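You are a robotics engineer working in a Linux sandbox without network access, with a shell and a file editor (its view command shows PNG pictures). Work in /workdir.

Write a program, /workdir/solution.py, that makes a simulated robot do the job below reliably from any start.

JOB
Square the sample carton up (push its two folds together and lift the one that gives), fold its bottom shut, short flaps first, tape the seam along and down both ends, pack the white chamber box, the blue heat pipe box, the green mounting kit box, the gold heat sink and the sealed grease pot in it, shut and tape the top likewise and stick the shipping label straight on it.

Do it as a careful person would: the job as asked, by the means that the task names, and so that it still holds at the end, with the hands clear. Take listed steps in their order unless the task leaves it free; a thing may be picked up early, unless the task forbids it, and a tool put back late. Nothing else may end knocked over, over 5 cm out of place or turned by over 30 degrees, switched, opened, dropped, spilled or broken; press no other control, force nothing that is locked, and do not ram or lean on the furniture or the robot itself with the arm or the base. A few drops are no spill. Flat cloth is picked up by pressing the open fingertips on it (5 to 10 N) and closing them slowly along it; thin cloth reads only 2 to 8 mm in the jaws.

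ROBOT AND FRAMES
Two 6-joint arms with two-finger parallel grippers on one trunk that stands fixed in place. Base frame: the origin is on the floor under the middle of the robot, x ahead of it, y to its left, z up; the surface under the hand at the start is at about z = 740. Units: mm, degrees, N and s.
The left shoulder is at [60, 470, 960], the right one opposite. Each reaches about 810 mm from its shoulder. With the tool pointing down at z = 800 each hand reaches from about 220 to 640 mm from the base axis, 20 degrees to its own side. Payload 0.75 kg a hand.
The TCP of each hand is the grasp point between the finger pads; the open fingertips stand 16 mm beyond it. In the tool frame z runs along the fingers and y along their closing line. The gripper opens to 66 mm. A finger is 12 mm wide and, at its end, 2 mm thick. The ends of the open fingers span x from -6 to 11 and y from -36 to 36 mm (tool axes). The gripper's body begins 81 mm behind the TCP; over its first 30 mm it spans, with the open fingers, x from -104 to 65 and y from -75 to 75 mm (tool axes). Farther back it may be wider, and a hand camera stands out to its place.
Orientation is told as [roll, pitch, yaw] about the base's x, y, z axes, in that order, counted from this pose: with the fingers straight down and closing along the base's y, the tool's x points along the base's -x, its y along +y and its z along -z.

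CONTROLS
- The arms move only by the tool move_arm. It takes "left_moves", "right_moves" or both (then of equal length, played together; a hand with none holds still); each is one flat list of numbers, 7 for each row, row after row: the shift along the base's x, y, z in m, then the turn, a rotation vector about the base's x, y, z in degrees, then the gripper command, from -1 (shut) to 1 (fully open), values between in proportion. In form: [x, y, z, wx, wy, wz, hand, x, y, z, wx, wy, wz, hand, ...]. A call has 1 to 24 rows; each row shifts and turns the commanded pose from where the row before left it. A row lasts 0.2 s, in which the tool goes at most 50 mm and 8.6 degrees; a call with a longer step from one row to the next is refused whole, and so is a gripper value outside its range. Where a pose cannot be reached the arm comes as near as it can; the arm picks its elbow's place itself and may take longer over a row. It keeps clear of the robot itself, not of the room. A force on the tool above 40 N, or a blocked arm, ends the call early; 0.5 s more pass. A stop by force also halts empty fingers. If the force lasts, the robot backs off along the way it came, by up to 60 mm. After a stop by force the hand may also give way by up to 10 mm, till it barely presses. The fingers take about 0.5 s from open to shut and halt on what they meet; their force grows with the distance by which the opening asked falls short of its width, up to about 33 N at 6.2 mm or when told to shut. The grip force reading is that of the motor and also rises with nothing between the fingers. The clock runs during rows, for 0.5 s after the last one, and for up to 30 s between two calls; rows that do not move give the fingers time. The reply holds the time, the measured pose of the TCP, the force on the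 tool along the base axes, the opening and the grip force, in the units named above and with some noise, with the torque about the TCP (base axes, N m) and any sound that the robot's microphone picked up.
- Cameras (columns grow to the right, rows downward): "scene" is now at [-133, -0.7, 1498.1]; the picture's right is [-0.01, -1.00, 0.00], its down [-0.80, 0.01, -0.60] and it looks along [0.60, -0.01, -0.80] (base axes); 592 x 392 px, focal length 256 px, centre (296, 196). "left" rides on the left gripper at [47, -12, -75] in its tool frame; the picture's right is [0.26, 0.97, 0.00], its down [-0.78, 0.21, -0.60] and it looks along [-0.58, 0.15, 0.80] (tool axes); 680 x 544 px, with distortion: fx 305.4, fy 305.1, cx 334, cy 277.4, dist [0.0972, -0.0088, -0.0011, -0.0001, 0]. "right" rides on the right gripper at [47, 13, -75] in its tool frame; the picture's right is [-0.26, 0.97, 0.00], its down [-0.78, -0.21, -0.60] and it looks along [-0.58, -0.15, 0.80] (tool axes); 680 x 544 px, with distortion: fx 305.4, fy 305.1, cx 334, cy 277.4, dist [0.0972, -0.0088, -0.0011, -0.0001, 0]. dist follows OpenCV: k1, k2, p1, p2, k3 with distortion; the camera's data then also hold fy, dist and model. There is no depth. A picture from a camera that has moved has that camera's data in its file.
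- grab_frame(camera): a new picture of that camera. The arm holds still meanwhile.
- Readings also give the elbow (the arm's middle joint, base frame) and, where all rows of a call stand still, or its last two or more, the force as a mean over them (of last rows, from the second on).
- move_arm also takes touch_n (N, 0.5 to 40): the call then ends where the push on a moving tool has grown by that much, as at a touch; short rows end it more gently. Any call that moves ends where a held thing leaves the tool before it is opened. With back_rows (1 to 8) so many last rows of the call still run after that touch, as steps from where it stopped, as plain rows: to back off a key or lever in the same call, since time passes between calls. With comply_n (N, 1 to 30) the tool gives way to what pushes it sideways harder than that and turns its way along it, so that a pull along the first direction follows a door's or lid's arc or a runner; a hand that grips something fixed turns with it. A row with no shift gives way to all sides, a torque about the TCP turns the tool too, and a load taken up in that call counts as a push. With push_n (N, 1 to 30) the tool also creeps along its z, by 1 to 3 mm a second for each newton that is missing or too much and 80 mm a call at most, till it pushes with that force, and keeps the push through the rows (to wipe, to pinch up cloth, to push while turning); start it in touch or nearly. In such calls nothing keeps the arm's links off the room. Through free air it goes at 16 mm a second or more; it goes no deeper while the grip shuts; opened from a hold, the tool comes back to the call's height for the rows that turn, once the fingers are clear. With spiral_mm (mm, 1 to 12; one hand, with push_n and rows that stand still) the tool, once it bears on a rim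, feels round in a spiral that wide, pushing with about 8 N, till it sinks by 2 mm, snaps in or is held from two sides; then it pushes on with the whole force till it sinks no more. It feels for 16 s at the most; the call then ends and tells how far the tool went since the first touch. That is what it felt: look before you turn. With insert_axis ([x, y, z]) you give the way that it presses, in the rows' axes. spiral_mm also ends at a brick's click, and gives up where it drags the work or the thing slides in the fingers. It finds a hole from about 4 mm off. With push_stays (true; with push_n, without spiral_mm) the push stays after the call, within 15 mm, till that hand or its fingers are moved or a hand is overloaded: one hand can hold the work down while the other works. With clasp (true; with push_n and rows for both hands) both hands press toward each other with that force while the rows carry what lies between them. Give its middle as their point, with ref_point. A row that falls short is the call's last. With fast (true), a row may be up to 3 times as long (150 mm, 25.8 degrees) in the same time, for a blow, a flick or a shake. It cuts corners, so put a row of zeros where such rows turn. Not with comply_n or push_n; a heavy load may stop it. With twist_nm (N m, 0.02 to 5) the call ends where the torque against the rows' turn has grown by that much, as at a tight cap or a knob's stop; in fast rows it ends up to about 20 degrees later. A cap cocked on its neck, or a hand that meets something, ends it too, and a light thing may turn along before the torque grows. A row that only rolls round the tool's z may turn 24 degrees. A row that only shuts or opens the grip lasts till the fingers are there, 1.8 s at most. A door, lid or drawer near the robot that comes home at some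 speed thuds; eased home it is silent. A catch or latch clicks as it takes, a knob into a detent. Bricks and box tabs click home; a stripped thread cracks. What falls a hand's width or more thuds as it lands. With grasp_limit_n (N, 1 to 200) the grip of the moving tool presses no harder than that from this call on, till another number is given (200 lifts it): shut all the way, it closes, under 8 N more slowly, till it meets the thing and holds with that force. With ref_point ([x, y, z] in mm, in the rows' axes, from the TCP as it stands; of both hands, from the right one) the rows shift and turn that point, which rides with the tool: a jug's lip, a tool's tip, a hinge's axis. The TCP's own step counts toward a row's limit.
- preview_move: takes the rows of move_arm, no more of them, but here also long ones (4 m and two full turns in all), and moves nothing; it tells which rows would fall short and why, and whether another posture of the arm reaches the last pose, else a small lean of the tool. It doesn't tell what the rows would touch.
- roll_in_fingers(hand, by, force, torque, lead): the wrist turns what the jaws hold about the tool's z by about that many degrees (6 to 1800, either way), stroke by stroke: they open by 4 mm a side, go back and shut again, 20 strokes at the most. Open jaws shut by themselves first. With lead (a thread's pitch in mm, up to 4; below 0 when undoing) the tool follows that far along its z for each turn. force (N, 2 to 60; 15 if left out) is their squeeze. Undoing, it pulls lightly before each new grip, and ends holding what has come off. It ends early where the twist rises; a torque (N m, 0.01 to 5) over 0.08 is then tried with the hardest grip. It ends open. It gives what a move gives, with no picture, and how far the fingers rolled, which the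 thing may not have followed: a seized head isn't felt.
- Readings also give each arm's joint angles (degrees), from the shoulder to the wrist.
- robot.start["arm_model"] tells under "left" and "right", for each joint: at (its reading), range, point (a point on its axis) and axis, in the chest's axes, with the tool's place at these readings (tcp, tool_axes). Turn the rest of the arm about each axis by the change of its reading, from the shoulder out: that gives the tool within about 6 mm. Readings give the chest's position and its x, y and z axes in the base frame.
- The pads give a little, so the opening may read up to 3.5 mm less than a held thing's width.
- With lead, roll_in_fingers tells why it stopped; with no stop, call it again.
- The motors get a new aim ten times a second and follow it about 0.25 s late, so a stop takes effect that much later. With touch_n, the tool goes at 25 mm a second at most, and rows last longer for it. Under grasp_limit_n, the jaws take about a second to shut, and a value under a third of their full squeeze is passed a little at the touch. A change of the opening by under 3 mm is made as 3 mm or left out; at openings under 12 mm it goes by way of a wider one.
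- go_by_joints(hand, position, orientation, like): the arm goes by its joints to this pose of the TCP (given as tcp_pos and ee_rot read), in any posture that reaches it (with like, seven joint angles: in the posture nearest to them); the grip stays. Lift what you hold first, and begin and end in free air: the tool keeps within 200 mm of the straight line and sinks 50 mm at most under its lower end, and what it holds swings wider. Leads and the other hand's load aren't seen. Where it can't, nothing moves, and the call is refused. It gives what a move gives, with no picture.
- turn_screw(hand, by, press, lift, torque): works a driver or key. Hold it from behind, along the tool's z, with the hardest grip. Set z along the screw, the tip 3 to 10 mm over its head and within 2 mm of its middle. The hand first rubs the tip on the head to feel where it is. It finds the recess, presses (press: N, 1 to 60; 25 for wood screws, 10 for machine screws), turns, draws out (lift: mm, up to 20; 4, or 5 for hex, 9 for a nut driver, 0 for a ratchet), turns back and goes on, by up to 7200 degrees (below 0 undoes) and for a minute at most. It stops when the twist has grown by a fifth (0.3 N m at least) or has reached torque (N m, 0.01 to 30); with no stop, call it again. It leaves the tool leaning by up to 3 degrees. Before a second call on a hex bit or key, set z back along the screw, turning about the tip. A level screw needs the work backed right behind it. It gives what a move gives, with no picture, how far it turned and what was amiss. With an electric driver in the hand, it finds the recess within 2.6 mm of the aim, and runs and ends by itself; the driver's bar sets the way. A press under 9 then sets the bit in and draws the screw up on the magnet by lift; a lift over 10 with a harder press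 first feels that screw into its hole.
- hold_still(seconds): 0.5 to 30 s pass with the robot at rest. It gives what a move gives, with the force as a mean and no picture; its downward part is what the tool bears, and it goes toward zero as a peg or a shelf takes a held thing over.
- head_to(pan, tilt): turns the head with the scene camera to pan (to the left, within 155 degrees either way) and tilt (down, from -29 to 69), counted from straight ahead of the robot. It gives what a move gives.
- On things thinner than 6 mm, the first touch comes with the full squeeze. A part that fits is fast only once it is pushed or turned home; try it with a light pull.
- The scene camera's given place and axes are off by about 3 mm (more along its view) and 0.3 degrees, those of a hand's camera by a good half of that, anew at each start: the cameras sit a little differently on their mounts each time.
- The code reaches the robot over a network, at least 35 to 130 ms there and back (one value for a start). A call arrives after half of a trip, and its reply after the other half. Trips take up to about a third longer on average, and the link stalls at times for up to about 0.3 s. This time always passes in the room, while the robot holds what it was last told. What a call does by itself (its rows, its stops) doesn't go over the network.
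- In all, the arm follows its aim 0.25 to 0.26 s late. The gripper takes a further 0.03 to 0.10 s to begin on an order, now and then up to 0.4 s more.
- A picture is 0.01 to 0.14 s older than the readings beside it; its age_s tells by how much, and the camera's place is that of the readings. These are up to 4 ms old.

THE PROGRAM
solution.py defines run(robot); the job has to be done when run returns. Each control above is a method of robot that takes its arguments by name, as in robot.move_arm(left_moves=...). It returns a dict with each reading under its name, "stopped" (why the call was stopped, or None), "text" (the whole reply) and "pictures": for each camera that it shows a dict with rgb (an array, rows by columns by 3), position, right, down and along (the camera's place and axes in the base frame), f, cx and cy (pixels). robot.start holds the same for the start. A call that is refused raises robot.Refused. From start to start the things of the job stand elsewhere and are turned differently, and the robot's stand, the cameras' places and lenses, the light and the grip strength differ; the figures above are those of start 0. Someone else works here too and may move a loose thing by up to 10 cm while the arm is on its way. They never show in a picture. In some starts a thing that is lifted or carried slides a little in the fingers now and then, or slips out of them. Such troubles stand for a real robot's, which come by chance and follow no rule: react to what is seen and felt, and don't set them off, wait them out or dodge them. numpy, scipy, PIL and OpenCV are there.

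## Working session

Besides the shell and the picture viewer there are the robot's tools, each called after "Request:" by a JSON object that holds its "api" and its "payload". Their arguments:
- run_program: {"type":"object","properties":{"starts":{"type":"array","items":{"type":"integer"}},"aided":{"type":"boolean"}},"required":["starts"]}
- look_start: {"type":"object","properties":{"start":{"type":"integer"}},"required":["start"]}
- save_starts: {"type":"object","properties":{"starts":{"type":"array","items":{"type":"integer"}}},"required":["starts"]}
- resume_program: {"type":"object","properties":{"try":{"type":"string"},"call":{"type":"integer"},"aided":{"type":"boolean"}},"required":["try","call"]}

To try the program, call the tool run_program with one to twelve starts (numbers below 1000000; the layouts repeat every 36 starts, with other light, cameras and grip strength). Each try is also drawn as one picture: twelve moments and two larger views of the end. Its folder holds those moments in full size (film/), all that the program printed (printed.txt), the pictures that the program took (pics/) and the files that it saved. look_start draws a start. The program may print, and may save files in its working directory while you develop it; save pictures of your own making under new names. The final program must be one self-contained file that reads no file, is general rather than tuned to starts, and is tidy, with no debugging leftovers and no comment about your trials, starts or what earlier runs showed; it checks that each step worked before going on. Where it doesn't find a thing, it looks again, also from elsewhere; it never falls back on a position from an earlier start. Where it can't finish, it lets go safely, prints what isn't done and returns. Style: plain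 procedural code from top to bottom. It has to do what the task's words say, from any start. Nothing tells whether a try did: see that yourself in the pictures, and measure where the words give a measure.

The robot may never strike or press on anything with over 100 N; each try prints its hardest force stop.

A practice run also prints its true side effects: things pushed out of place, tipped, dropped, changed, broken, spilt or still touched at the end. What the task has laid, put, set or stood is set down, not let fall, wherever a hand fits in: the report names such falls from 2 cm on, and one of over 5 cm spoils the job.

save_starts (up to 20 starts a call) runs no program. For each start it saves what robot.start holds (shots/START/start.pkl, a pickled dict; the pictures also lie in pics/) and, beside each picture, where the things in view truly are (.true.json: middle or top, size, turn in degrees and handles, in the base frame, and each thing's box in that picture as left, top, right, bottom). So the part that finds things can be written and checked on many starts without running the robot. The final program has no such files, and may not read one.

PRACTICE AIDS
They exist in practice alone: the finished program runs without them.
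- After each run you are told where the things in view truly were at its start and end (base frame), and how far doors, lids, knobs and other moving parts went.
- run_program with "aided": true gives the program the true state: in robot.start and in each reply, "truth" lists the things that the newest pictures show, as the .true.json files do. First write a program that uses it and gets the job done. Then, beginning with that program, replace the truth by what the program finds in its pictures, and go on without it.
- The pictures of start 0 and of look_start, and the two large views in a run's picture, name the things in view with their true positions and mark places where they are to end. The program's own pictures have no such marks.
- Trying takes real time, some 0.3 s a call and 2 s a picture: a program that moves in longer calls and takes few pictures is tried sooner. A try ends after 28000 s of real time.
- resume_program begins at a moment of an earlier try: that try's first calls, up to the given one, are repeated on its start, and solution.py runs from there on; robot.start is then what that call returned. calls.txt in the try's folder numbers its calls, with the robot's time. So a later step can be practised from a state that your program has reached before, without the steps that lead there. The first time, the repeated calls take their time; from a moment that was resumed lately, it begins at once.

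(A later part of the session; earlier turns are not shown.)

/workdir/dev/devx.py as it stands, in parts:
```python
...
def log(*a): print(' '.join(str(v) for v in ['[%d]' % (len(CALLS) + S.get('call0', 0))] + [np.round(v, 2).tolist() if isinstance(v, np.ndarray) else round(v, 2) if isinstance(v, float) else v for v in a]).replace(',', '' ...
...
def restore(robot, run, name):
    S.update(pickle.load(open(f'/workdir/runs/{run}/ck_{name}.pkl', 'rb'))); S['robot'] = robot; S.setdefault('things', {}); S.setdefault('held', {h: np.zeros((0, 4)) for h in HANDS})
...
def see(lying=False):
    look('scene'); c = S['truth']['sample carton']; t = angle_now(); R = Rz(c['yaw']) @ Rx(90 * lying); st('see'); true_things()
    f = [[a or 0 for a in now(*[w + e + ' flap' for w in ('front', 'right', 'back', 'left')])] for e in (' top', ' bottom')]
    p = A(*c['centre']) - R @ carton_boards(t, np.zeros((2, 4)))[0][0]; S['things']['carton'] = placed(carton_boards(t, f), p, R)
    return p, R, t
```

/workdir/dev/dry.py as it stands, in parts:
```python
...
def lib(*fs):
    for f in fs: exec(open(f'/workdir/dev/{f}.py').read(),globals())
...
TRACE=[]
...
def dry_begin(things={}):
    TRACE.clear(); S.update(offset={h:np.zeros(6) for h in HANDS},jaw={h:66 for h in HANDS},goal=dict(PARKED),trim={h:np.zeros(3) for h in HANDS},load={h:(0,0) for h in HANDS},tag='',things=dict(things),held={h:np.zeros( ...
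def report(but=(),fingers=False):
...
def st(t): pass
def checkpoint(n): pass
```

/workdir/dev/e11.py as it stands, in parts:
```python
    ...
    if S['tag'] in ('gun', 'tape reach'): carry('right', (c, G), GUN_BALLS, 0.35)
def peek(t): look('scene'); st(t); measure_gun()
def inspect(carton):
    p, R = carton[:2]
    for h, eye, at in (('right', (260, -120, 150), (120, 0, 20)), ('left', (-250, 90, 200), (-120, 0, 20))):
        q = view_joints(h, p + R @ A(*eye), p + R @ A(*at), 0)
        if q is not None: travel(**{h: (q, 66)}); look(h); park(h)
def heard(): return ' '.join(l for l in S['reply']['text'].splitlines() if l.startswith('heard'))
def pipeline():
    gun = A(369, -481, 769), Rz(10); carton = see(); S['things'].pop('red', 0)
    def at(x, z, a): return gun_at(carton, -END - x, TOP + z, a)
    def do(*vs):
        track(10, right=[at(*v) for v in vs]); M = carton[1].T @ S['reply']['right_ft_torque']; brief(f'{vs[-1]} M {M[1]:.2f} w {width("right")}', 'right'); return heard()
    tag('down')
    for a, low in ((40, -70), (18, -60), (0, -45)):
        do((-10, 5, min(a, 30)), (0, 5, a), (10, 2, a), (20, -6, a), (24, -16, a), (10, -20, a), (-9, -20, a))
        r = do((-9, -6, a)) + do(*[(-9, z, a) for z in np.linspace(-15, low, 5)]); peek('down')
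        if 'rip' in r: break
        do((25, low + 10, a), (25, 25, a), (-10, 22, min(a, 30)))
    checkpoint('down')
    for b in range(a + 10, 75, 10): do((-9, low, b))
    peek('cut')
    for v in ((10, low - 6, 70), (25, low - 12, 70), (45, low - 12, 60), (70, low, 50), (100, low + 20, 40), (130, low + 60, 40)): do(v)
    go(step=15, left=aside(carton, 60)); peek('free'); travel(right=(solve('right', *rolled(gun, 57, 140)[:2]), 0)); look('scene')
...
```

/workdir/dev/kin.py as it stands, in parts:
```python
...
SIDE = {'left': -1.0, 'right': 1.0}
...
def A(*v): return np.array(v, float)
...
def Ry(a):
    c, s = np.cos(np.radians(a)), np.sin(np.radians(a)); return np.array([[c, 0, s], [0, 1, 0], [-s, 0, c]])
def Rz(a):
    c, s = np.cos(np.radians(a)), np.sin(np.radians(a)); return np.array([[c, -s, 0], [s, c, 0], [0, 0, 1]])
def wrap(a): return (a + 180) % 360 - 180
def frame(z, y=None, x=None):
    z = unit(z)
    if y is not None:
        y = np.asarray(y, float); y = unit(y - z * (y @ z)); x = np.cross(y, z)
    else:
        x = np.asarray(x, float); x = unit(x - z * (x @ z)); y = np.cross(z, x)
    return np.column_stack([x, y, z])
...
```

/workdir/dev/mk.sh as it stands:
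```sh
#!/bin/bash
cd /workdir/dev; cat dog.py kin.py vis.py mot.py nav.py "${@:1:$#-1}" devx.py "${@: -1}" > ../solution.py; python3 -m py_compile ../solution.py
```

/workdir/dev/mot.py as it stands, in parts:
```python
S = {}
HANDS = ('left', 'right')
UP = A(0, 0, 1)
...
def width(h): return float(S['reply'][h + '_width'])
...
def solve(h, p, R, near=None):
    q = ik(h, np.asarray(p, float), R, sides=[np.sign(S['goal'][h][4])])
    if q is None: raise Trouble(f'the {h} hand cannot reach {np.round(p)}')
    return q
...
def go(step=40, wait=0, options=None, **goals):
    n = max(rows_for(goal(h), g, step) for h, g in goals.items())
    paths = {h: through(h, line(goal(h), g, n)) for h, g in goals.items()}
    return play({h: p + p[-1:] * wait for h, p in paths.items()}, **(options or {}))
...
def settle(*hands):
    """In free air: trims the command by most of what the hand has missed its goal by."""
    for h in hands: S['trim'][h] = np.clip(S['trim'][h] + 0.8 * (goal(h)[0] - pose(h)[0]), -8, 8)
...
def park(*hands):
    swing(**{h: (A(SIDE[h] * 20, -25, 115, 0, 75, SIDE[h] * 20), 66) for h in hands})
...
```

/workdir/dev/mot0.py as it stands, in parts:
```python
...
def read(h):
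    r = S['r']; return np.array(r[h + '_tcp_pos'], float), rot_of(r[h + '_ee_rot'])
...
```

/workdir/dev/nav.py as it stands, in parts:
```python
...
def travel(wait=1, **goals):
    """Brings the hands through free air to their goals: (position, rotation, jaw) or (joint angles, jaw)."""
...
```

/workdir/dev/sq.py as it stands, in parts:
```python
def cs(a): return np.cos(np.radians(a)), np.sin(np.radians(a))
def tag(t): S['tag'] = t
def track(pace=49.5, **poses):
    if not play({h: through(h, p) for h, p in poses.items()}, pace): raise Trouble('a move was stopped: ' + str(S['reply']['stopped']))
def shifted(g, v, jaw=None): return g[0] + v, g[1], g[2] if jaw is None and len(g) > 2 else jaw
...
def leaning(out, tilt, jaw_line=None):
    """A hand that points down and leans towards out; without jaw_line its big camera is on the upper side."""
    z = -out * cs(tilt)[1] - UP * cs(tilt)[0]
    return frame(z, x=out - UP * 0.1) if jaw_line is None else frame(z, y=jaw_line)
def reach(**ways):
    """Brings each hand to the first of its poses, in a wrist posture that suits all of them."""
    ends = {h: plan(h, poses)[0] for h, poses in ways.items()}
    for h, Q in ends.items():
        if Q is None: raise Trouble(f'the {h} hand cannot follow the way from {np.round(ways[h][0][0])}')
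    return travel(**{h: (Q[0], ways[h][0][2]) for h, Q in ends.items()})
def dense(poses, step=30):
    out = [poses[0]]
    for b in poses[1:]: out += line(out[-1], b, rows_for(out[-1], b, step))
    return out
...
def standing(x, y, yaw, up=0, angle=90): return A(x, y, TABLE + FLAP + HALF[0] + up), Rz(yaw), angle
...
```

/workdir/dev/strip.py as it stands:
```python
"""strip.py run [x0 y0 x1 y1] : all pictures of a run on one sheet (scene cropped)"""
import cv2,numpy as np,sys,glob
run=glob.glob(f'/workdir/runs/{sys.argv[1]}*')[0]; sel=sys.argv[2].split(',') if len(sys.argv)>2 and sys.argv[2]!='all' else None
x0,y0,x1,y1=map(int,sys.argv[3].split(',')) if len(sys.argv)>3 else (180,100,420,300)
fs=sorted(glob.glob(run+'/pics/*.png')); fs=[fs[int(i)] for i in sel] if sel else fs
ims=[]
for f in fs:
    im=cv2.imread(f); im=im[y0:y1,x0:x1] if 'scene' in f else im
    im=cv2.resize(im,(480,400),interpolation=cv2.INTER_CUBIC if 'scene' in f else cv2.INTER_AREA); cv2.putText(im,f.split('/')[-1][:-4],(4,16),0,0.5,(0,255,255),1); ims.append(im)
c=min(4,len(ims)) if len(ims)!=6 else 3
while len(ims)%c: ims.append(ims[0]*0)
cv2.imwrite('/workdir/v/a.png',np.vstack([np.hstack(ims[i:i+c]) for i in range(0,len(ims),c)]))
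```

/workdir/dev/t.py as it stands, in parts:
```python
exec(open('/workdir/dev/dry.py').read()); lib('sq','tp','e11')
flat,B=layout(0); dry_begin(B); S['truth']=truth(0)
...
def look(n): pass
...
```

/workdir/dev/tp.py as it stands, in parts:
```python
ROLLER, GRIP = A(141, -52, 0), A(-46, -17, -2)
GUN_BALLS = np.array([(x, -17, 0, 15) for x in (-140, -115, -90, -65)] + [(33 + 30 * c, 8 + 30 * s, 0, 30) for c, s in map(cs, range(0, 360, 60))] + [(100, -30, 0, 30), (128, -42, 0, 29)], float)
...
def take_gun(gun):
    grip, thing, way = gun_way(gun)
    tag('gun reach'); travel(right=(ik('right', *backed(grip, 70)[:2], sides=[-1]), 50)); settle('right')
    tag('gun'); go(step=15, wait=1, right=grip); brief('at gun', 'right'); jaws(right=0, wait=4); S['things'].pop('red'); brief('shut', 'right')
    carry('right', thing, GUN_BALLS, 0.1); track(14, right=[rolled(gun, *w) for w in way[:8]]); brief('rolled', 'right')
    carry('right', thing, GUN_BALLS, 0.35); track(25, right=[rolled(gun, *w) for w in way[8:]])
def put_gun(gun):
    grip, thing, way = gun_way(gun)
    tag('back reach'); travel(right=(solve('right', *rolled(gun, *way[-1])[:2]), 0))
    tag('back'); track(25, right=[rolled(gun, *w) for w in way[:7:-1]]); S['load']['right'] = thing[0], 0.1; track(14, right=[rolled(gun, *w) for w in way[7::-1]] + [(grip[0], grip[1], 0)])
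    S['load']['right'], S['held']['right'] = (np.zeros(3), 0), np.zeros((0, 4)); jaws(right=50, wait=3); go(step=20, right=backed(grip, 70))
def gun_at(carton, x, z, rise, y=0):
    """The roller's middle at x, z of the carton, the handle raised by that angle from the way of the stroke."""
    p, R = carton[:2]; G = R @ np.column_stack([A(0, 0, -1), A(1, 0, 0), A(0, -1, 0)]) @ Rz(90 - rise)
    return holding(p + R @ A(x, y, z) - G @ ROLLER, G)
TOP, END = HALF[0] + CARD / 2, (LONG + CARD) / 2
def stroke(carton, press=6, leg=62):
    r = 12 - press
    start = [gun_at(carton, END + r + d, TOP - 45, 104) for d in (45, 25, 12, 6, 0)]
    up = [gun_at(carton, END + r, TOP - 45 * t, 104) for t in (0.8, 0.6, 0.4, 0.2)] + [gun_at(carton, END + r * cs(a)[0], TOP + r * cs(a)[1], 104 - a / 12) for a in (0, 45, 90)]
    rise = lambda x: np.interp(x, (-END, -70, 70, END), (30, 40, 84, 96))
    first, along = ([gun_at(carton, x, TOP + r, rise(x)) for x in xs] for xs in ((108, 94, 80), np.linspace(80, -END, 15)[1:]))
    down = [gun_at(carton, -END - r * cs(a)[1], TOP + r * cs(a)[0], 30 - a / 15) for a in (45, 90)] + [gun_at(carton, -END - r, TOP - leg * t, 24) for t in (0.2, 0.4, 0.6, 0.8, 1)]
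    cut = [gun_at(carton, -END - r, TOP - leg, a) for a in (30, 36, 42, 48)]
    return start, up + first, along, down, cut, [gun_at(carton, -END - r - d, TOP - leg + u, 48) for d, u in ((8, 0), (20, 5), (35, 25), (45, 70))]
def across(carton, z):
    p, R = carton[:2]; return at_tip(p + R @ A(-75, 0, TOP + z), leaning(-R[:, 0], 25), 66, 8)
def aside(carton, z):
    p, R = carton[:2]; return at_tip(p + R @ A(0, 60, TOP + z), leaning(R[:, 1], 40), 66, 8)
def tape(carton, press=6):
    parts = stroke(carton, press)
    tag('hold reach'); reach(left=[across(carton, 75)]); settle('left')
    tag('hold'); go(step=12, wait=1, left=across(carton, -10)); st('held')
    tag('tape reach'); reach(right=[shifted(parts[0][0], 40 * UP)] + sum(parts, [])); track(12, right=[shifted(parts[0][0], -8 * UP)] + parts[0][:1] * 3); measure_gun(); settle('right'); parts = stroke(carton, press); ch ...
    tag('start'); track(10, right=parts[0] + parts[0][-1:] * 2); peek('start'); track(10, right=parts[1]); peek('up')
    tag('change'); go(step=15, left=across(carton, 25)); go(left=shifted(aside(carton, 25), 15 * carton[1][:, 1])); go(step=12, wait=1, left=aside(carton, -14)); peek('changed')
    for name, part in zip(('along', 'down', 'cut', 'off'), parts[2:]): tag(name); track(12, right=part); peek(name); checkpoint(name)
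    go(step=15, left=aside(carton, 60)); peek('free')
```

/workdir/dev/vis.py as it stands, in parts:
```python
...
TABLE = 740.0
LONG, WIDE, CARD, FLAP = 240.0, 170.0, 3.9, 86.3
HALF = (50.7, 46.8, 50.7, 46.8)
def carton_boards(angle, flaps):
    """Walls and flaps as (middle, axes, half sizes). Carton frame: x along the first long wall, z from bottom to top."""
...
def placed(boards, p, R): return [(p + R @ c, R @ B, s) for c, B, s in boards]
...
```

```bash
cd /workdir/dev && python3 - <<'EOF'
s=open('tp.py').read()
a=s.index("def stroke"); b=s.index("def across")
s=s[:a]+'''def stroke(carton):
    def far(out, down, rise=110): return gun_at(carton, END + 12 + out, TOP - down, rise)
    def top(x, rise): return gun_at(carton, x, TOP + 2, rise)
    def near(out, down, rise=30): return gun_at(carton, -END - 12 - out, TOP - down, rise)
    return {'start': [far(d, 56) for d in (35, 15, 5, -5, -15, -24, -32, -32)],
            'leg': [far(-32, z) for z in (46, 36, 26, 16, 8)],
            'edge': [far(-32, 0), far(-32, -3, 107), top(92, 102), top(80, 96)],
            'along': [top(x, np.interp(x, (-END, -70, 80), (30, 42, 96))) for x in np.linspace(80, -END + 8, 15)[1:]],
            'corner': [near(*v) for v in ((-12, -4), (-3, 0), (5, 7), (7, 13), (-6, 16), (-16, 17), (-24, 18))],
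            'down': [near(-24, z) for z in (27, 36, 45, 54, 62)],
            'cut': [near(-18, 62, a) for a in (38, 46, 54, 60)],
            'off': [near(*v) for v in ((-5, 62, 58), (10, 60, 55), (25, 40, 52), (35, -15, 52))]}
'''+s[b:]
a=s.index("def tape(")
s=s[:a]+'''def heard(): return ' '.join(l for l in S['reply']['text'].splitlines() if l.startswith('heard'))
def tape(carton):
    parts = stroke(carton); first = parts['start'][0]
    tag('hold reach'); reach(left=[across(carton, 75)]); settle('left')
    tag('hold'); go(step=12, wait=1, left=across(carton, -16)); st('held')
    tag('tape reach'); travel(right=(solve('right', *shifted(first, 50 * UP)[:2]), 0)); track(12, right=[shifted(first, -8 * UP)] + [first] * 3); measure_gun(); settle('right'); checkpoint('ready')
    for name, part in stroke(carton).items():
        if name == 'along':
            tag('change'); go(step=15, left=across(carton, 25)); go(left=shifted(aside(carton, 25), 15 * carton[1][:, 1])); go(step=12, wait=1, left=aside(carton, -20)); peek('changed')
        tag(name); track(11, right=part); peek(name)
    go(step=15, left=aside(carton, 60))
'''
s=s.replace("A(-46, -17, -2)","A(-46, -17, -6)").replace("leaning(R[:, 1], 40), 66, 8)","leaning(R[:, 1], 34), 66, 8)")
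open('tp.py','w').write(s)
open('tv.py','w').write('''def turn_over(carton, place):
    """Clasps the long walls, turns the carton end over end and stands it on its taped bottom."""
    p, R = carton[:2]; yaw = np.degrees(np.arctan2(R[1, 0], R[0, 0])); end = A(place[0], place[1], TABLE + CARD / 2 + HALF[0]); high = TABLE + 200
    def hand(h, share, z, off):
        n = A(0, -SIDE[h], 0); w = Ry(210) @ UP; lean = cs(np.interp(share, (0, 1), (-12, 20)))
        T = frame(-n * lean[0] - w * lean[1], x=-w); C = Rz(yaw + wrap(place[2] - yaw) * share) @ Ry(-180 * share); mid = p + (end - p) * share
        return A(mid[0], mid[1], z) + C @ (n * (WIDE / 2 + CARD / 2 + off) - 18 * UP - T @ A(np.interp(share, (0.2, 0.55), (-3, 8)), 0, 16)), C @ T, 66
    squeeze = -13
    ways = {h: [shifted(hand(h, 0, p[2], 40), 90 * UP), hand(h, 0, p[2], 22)] + [hand(h, 0, z, squeeze) for z in (p[2], p[2] + 25, p[2] + 50)] + [hand(h, t, high, squeeze) for t in np.linspace(0.02, 0.9, 21)] + [hand(h, t, end[2] + z, squeeze) for t, z in ((0.94, 125), (0.97, 95), (1, 65), (1, 40), (1, 20), (1, 10), (1, 4), (1, -2), (1, -2))] + [hand(h, 1, end[2], 6), hand(h, 1, end[2] + 5, 25), hand(h, 1, end[2] + 130, 45)] for h in HANDS}
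    tag('turn reach'); reach(**ways); go(wait=1, **{h: w[1] for h, w in ways.items()}); settle(*HANDS)
    tag('turn grip'); go(step=7, wait=1, **{h: w[2] for h, w in ways.items()}); st('clasped')
    tag('turn'); track(**{h: w[3:6] for h, w in ways.items()}); st('lifted'); track(**{h: w[6:-3] for h, w in ways.items()}); st('led')
    tag('turn off'); track(**{h: dense(w[-3:]) for h, w in ways.items()}); st('free')
''')
EOF
cat > t2.py <<'EOF'
exec(open('/workdir/dev/dry.py').read()); lib('sq','tp','tv')
def brief(*a): pass
def peek(*a): pass
def measure_gun(): pass
def up(x,y,yaw): return A(x,y,TABLE+CARD/2+HALF[0]),Rz(yaw),90
gun=(A(369,-481,769),Rz(10))
for pl in ((347,-55,-25),(370,-55,-25),(370,-55,-32),(390,-70,-30)):
    c=standing(347,-55,-25); dry_begin({'carton':placed(carton_boards(90,[[0]*4,[90]*4]),*c[:2]),'leaflet':[(A(760,0,873),Ry(20),A(12,300,150))]}); print(pl)
    try:
        turn_over(c,pl); u=up(*pl); S['things']['carton']=placed(carton_boards(90,[[90]*4,[90]*4]),*u[:2]); S['things']['red']=[(*gun,A(154,62,29))]; tag('park'); park('left'); take_gun(gun); tape(u)
    except Trouble as e: print(e)
    TRACE[:]=[x for x in TRACE if x[0] in (('turn','turn off') if 1 else ())+('start','along','down','cut')]; report(but=('carton',))
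EOF
python3 t2.py | cut -c1-200
```

```text
(347, -55, -25)
turn       n32 | l [-34 60 67 -75 81 94] q5>80 q3>60 dq9 table 42 robot 133 | r [36 34 139 139 67 -143] q5>56 q3>139 dq11 robot 27 table 42 gap 142
turn off   n7 | l [-27 44 71 -71 90 84] q5>81 q3>67 dq3 table 42 robot 133 | r [28 -3 150 118 53 -118] q5>53 q3>139 dq7 table 42 robot 44 gap 142
start      n8 | l [-73 34 85 26 46 -63] q5>46 q3>71 dq147 robot 59 table 148 | r [23 38 106 -40 -71 43] q5>53 q3>93 dq170 robot 105 table 130 gap 153
along      n14 | l [-46 42 74 -39 57 89] q5>46 q3>74 dq152 robot 59 table 130 | r [90 24 124 18 -64 -68] q5>62 q3>106 dq19 robot 57 table 130 gap -2
down       n5 | l [-46 42 74 -39 57 89] q5>57 q3>74 dq0 table 130 robot 166 | r [89 36 122 16 -74 -66] q5>64 q3>122 dq6 robot -12 table 81 gap 65
cut        n4 | l [-46 42 74 -39 57 89] q5>57 q3>74 dq0 table 130 robot 166 | r [79 26 128 9 -73 -34] q5>73 q3>122 dq9 robot -12 table 81 gap 59
(370, -55, -25)
turn       n32 | l [-32 64 59 -74 83 90] q5>80 q3>53 dq9 table 42 robot 125 | r [33 34 135 135 65 -140] q5>56 q3>135 dq10 robot 27 table 42 gap 142
turn off   n7 | l [-26 48 63 -71 92 81] q5>83 q3>59 dq3 table 42 robot 125 | r [25 0 146 115 54 -116] q5>54 q3>135 dq7 table 42 robot 62 gap 142
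start      n8 | l [-70 35 83 24 46 -60] q5>46 q3>63 dq140 robot 69 table 148 | r [22 40 100 -42 -69 46] q5>54 q3>86 dq171 leaflet 113 robot 118 gap 153
along      n14 | l [-44 46 68 -38 60 89] q5>46 q3>68 dq148 robot 69 table 130 | r [86 24 123 14 -63 -66] q5>62 q3>100 dq20 robot 57 table 130 gap -2
down       n5 | l [-44 46 68 -38 60 89] q5>60 q3>68 dq0 table 130 robot 160 | r [86 36 122 12 -73 -65] q5>63 q3>122 dq6 robot -12 table 81 gap 65
cut        n4 | l [-44 46 68 -38 60 89] q5>60 q3>68 dq0 table 130 robot 160 | r [75 27 127 5 -72 -33] q5>72 q3>122 dq9 robot -12 table 81 gap 59
(370, -55, -32)
the left hand cannot follow the way from [410.  72. 954.]
(390, -70, -30)
the left hand cannot follow the way from [410.  72. 954.]
```

```bash
cd /workdir/dev && python3 - <<'EOF'
s=open('tp.py').read()
s=s.replace("[near(-24, z) for z in (27, 36, 45, 54, 62)]","[near(-24, z, a) for z, a in ((27, 32), (36, 34), (45, 36), (54, 38), (62, 40))]").replace("for a in (38, 46, 54, 60)]","for a in (47, 54, 60)]").replace("leaning(R[:, 1], 34), 66, 8)","leaning(R[:, 1], 42), 66, 8)")
open('tp.py','w').write(s)
s=open('e11.py').read()
a=s.index("def heard")
s=s[:a]+'''def pipeline():
    gun = A(369, -481, 769), Rz(10)
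    S['things']['red'] = [(*gun, A(154, 62, 29))]; take_gun(gun); look('right'); carton = see(); S['things'].pop('red', 0); measure_gun(); checkpoint('gun')
    tape(carton); park('left'); put_gun(gun); park('right'); carton = see(); inspect(carton); checkpoint('taped')
    turn_over(carton, (347, -55, -25)); S['end'] = ' top'; look('scene'); st('end'); log(S['truth'].get('sample carton inside')); checkpoint('turned')
def main(robot):
    restore(robot, '017_start108', 'long'); pipeline()
'''
s=s.replace("def peek(t): look('scene'); st(t); measure_gun()","def peek(t): M = Rz(25) @ S['reply']['right_ft_torque']; st(f'{t} M {M[1]:.2f} w {width(\"right\")}')")
s=s.replace(", ('left', (-250, 90, 200), (-120, 0, 20))):",",):").replace("(260, -120, 150), (120, 0, 20)","(270, -90, 120), (120, 0, 30)")
open('e11.py','w').write(s)
EOF
./mk.sh sq.py tp.py tv.py e11.py
```

```text
(no output)
```

Request:
{"api": "resume_program", "payload": {"try": "017_start108", "call": 44, "aided": true}}

```text
start 108: the program ran to its end; ended at 192 s after 40 calls; force stops 0; side effects: none; picture: runs/021_start108/film.png
truly, at the start (base frame, mm): sample carton middle [404.0, -34.0, 742.0], turned -72.0 degrees; white chamber box middle [250.0, 243.0, 754.0], turned -126.0 degrees; sample carton inside top [362.0, -47.0, 828.0], turned -72.0 degrees; blue heat pipe box middle [433.0, 216.0, 753.0], turned -177.0 degrees; green mounting kit box middle [607.0, -48.0, 755.0], turned -88.0 degrees; gold heat sink middle [363.0, 372.0, 755.0], turned -146.0 degrees; sealed grease pot middle [579.0, 124.0, 757.0], turned -157.0 degrees; shipping label middle [605.0, -424.0, 815.0], turned -77.0 degrees; sample carton back bottom flap middle [367.0, -224.0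, 752.0], turned to 0.0 degrees (shut 90.0, open 0.0); sample carton front bottom flap middle [315.0, -62.0, 742.0], turned to 0.0 degrees (shut 90.0, open 0.0); sample carton left bottom flap middle [308.0, -28.0, 749.0], turned to 0.0 degrees (shut 90.0, open 0.0); sample carton back wall middle [456.0, -195.0, 752.0], turned to 178.0 degrees (shut 90.0, open 0.0); sample carton left wall middle [394.0, 0.0, 749.0], turned to 2.0 degrees (shut 90.0, open 0.0); sample carton back top flap middle [546.0, -167.0, 752.0], turned to 0.0 degrees (shut 90.0, open 0.0); sample carton front top flap middle [494.0, -5.0, 742.0], turned to 0.0 degrees (shut 90.0, open 0.0); sample carton left top flap middle [479.0, 27.0, 749.0], turned to 0.0 degrees (shut 90.0, open 0.0)
truly, at the end (base frame, mm): sample carton middle [277.0, -40.0, 876.0], turned -57.0 degrees; white chamber box middle [250.0, 243.0, 754.0], turned -126.0 degrees; sample carton inside top [350.0, 7.0, 921.0], turned -57.0 degrees; blue heat pipe box middle [433.0, 216.0, 753.0], turned -177.0 degrees; green mounting kit box middle [607.0, -48.0, 755.0], turned -88.0 degrees; gold heat sink middle [363.0, 372.0, 755.0], turned -146.0 degrees; sealed grease pot middle [579.0, 124.0, 757.0], turned -157.0 degrees; shipping label middle [605.0, -424.0, 815.0], turned -77.0 degrees; red tape gun middle [382.0, -492.0, 769.0], turned 9.0 degrees; sample carton left wall middle [286.0, 108.0, 876.0], turned to 88.6 degrees (shut 90.0, open 0.0); sample carton left bottom flap middle [308.0, 71.0, 925.0], turned to 88.1 degrees (shut 90.0, open 0.0); sample carton right wall middle [417.0, -97.0, 876.0], turned to 88.6 degrees (shut 90.0, open 0.0); sample carton right bottom flap middle [394.0, -60.0, 924.0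], turned to 88.7 degrees (shut 90.0, open 0.0); sample carton front bottom flap middle [296.0, -27.0, 964.0], turned to 32.5 degrees (shut 90.0, open 0.0); sample carton back bottom flap middle [396.0, 32.0, 953.0], turned to 53.4 degrees (shut 90.0, open 0.0); sample carton left top flap middle [286.0, 108.0, 787.0], turned to -0.0 degrees (shut 90.0, open 0.0)
truly, parts that move: sample carton back bottom flap turns from 90 (shut) to 0 (open) degrees: 0 at the start, 0 to 90.3 on the way, 53.4 at the end; sample carton front bottom flap turns from 90 (shut) to 0 (open) degrees: 0 at the start, 0 to 89.7 on the way, 32.5 at the end; sample carton left bottom flap turns from 90 (shut) to 0 (open) degrees: 0 at the start, 0 to 90.2 on the way, 88.1 at the end; sample carton back wall turns from 90 (shut) to 0 (open) degrees: 178 at the start, 90 to 178 on the way, 91.4 at the end; sample carton left wall turns from 90 (shut) to 0 (open) degrees: 2 at the start, 2 to 90 on the way, 88.6 at the end; sample carton back top flap turns from 90 (shut) to 0 (open) degrees: 0 at the start, -1 to 0 on the way, -1 at the end; sample carton front top flap turns from 90 (shut) to 0 (open) degrees: 0 at the start, 0 to 8.1 on the way, 2 at the end; sample carton left top flap turns from 90 (shut) to 0 (open) degrees: 0 at the start, 0 to 0 on the way, -0 at the end
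TROUBLE the left hand cannot follow the way from [470.  79. 953.]
```

```bash
cd /workdir; cat runs/021_start108/log.txt | cut -c1-170; python3 dev/strip.py 021 -3,-2,-1
```

```text
[48] at gun r [1 1 2] [2 -4 16]
[49] shut r [2 1 1] [-2 -2 17]
[50] rolled r [1 0 -1] [-6 4 1]
[53] see ang 90 C [312 -132 876] -25 90 [88.1 88.7 51.7 51.2] l [0 1 8] [3 -2 -2] r [-1 2 -3] [7 -5 -9]
[53] gun -4.7 -0.5 [48 -15 -10] grip [-49 -16 -6] 21.9
[53] CHECKPOINT gun 021_start108 53
[55] held ang 89.8 C [312 -132 876] -25 90 [90.1 90.1 89.7 90.3] l [-1 -5 17] [-1 -7 20] r [-2 3 -1] [5 -4 -9]
[57] gun -4.09 -0.29 [42 -26 -8] grip [-43 -26 -5] 21.9
[57] CHECKPOINT ready 021_start108 57
[58] start M -0.91 w 22.6 ang 89.6 C [312 -132 876] -25 90 [90.1 90.1 89.6 90.3] l [-1 -5 17] [-3 -1 18] r [7 -9 2] [16 2 -8]
[59] TEXT heard: rip
[59] leg M -0.78 w 22.6 ang 89.6 C [312 -132 876] -25 90 [90.1 90.1 89.6 90.3] l [-1 -5 17] [-2 -1 18] r [6 -6 -1] [7 -2 -12]
[60] TEXT heard: rip
[60] edge M -0.94 w 24.1 ang 89.6 C [312 -132 876] -25 90 [90.1 90.1 89.7 90.3] l [-1 -5 17] [-2 -2 17] r [9 -9 0] [15 2 -6]
[63] changed M -0.31 w 22.8 ang 87.7 C [286 -34 876] -57 90 [90 90 52.6 90.3] l [3 -2 19] [-8 12 15] r [3 -4 -1] [10 3 -6]
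[65] TEXT heard: snap
[65] along M -0.85 w 23.6 ang 87.7 C [278 -38 876] -58 90 [90 90.8 5.6 90.3] l [-4 -7 18] [-6 6 15] r [10 -3 20] [6 -8 7]
[66] corner M 0.22 w 21.9 ang 87.7 C [282 -36 876] -58 90 [90.1 90.8 43.5 90.3] l [-1 -5 19] [-3 6 14] r [-3 -2 7] [-4 11 -8]
[67] down M -0.45 w 21.9 ang 87.7 C [281 -41 876] -57 90 [90.1 90.8 64.3 90.3] l [-2 -7 19] [-3 3 13] r [-7 0 16] [-3 6 9]
[68] cut M 0.42 w 21.9 ang 87.9 C [284 -40 876] -56 90 [90.1 90.8 64.8 90.3] l [1 -5 19] [0 4 13] r [-13 1 17] [-7 10 -3]
[69] off M 0.17 w 21.9 ang 87.8 C [283 -41 876] -56 90 [90.2 90.7 32.6 90.3] l [-1 -7 19] [0 2 17] r [1 -1 -1] [1 2 -12]
[81] see ang 88.6 C [277 -40 876] -57 90 [88.1 88.7 32.5 53.4] l [-4 3 -3] [3 -1 0] r [-1 0 0] [3 1 -6]
[84] CHECKPOINT taped 021_start108 84
[84] TROUBLE the left hand cannot follow the way from [470.  79. 953.]
```

View /workdir/v/a.png

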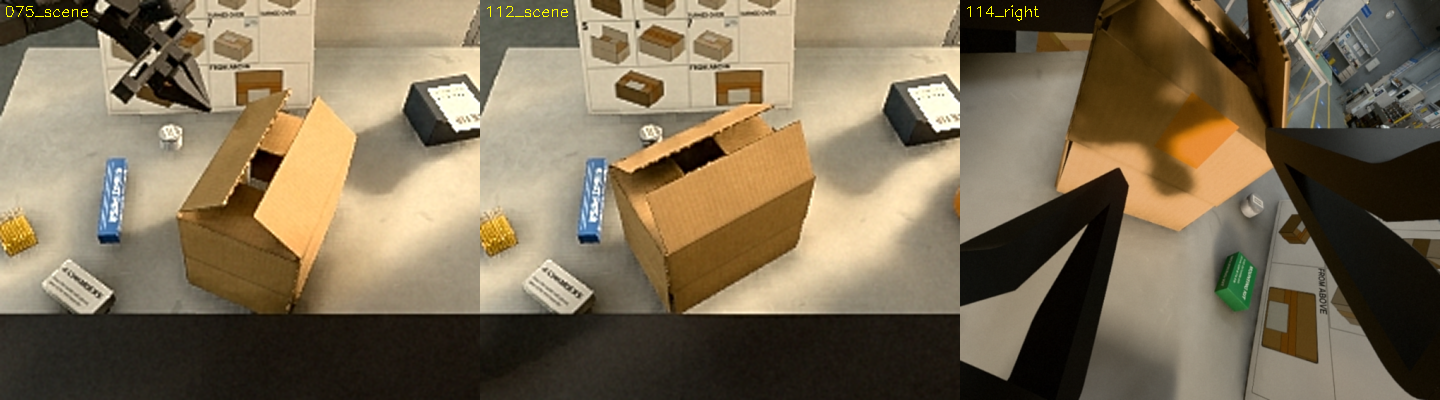

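```bash
cd /workdir; ls dev; wc -l dev/*.py
```

```text
cal.pkl
calfit.py
calmod.py
devx.py
dog.py
dry.py
dv.py
e1.py
e10.py
e11.py
e2.py
e3.py
e4.py
e5.py
e6.py
e7.py
e8.py
e9.py
kin.py
lib0.py
mk.sh
mont.py
mot.py
mot0.py
nav.py
sq.py
strip.py
t.py
t2.py
tp.py
tv.py
vis.py
   20 dev/calfit.py
   26 dev/calmod.py
   61 dev/devx.py
    6 dev/dog.py
   43 dev/dry.py
   39 dev/dv.py
   23 dev/e1.py
   16 dev/e10.py
   20 dev/e11.py
   30 dev/e2.py
   29 dev/e3.py
   72 dev/e4.py
   22 dev/e5.py
   61 dev/e6.py
   57 dev/e7.py
   11 dev/e8.py
   12 dev/e9.py
   70 dev/kin.py
   48 dev/lib0.py
   14 dev/mont.py
  165 dev/mot.py
   53 dev/mot0.py
   81 dev/nav.py
  113 dev/sq.py
   12 dev/strip.py
   18 dev/t.py
   12 dev/t2.py
   60 dev/tp.py
   13 dev/tv.py
   95 dev/vis.py
 1302 total
```

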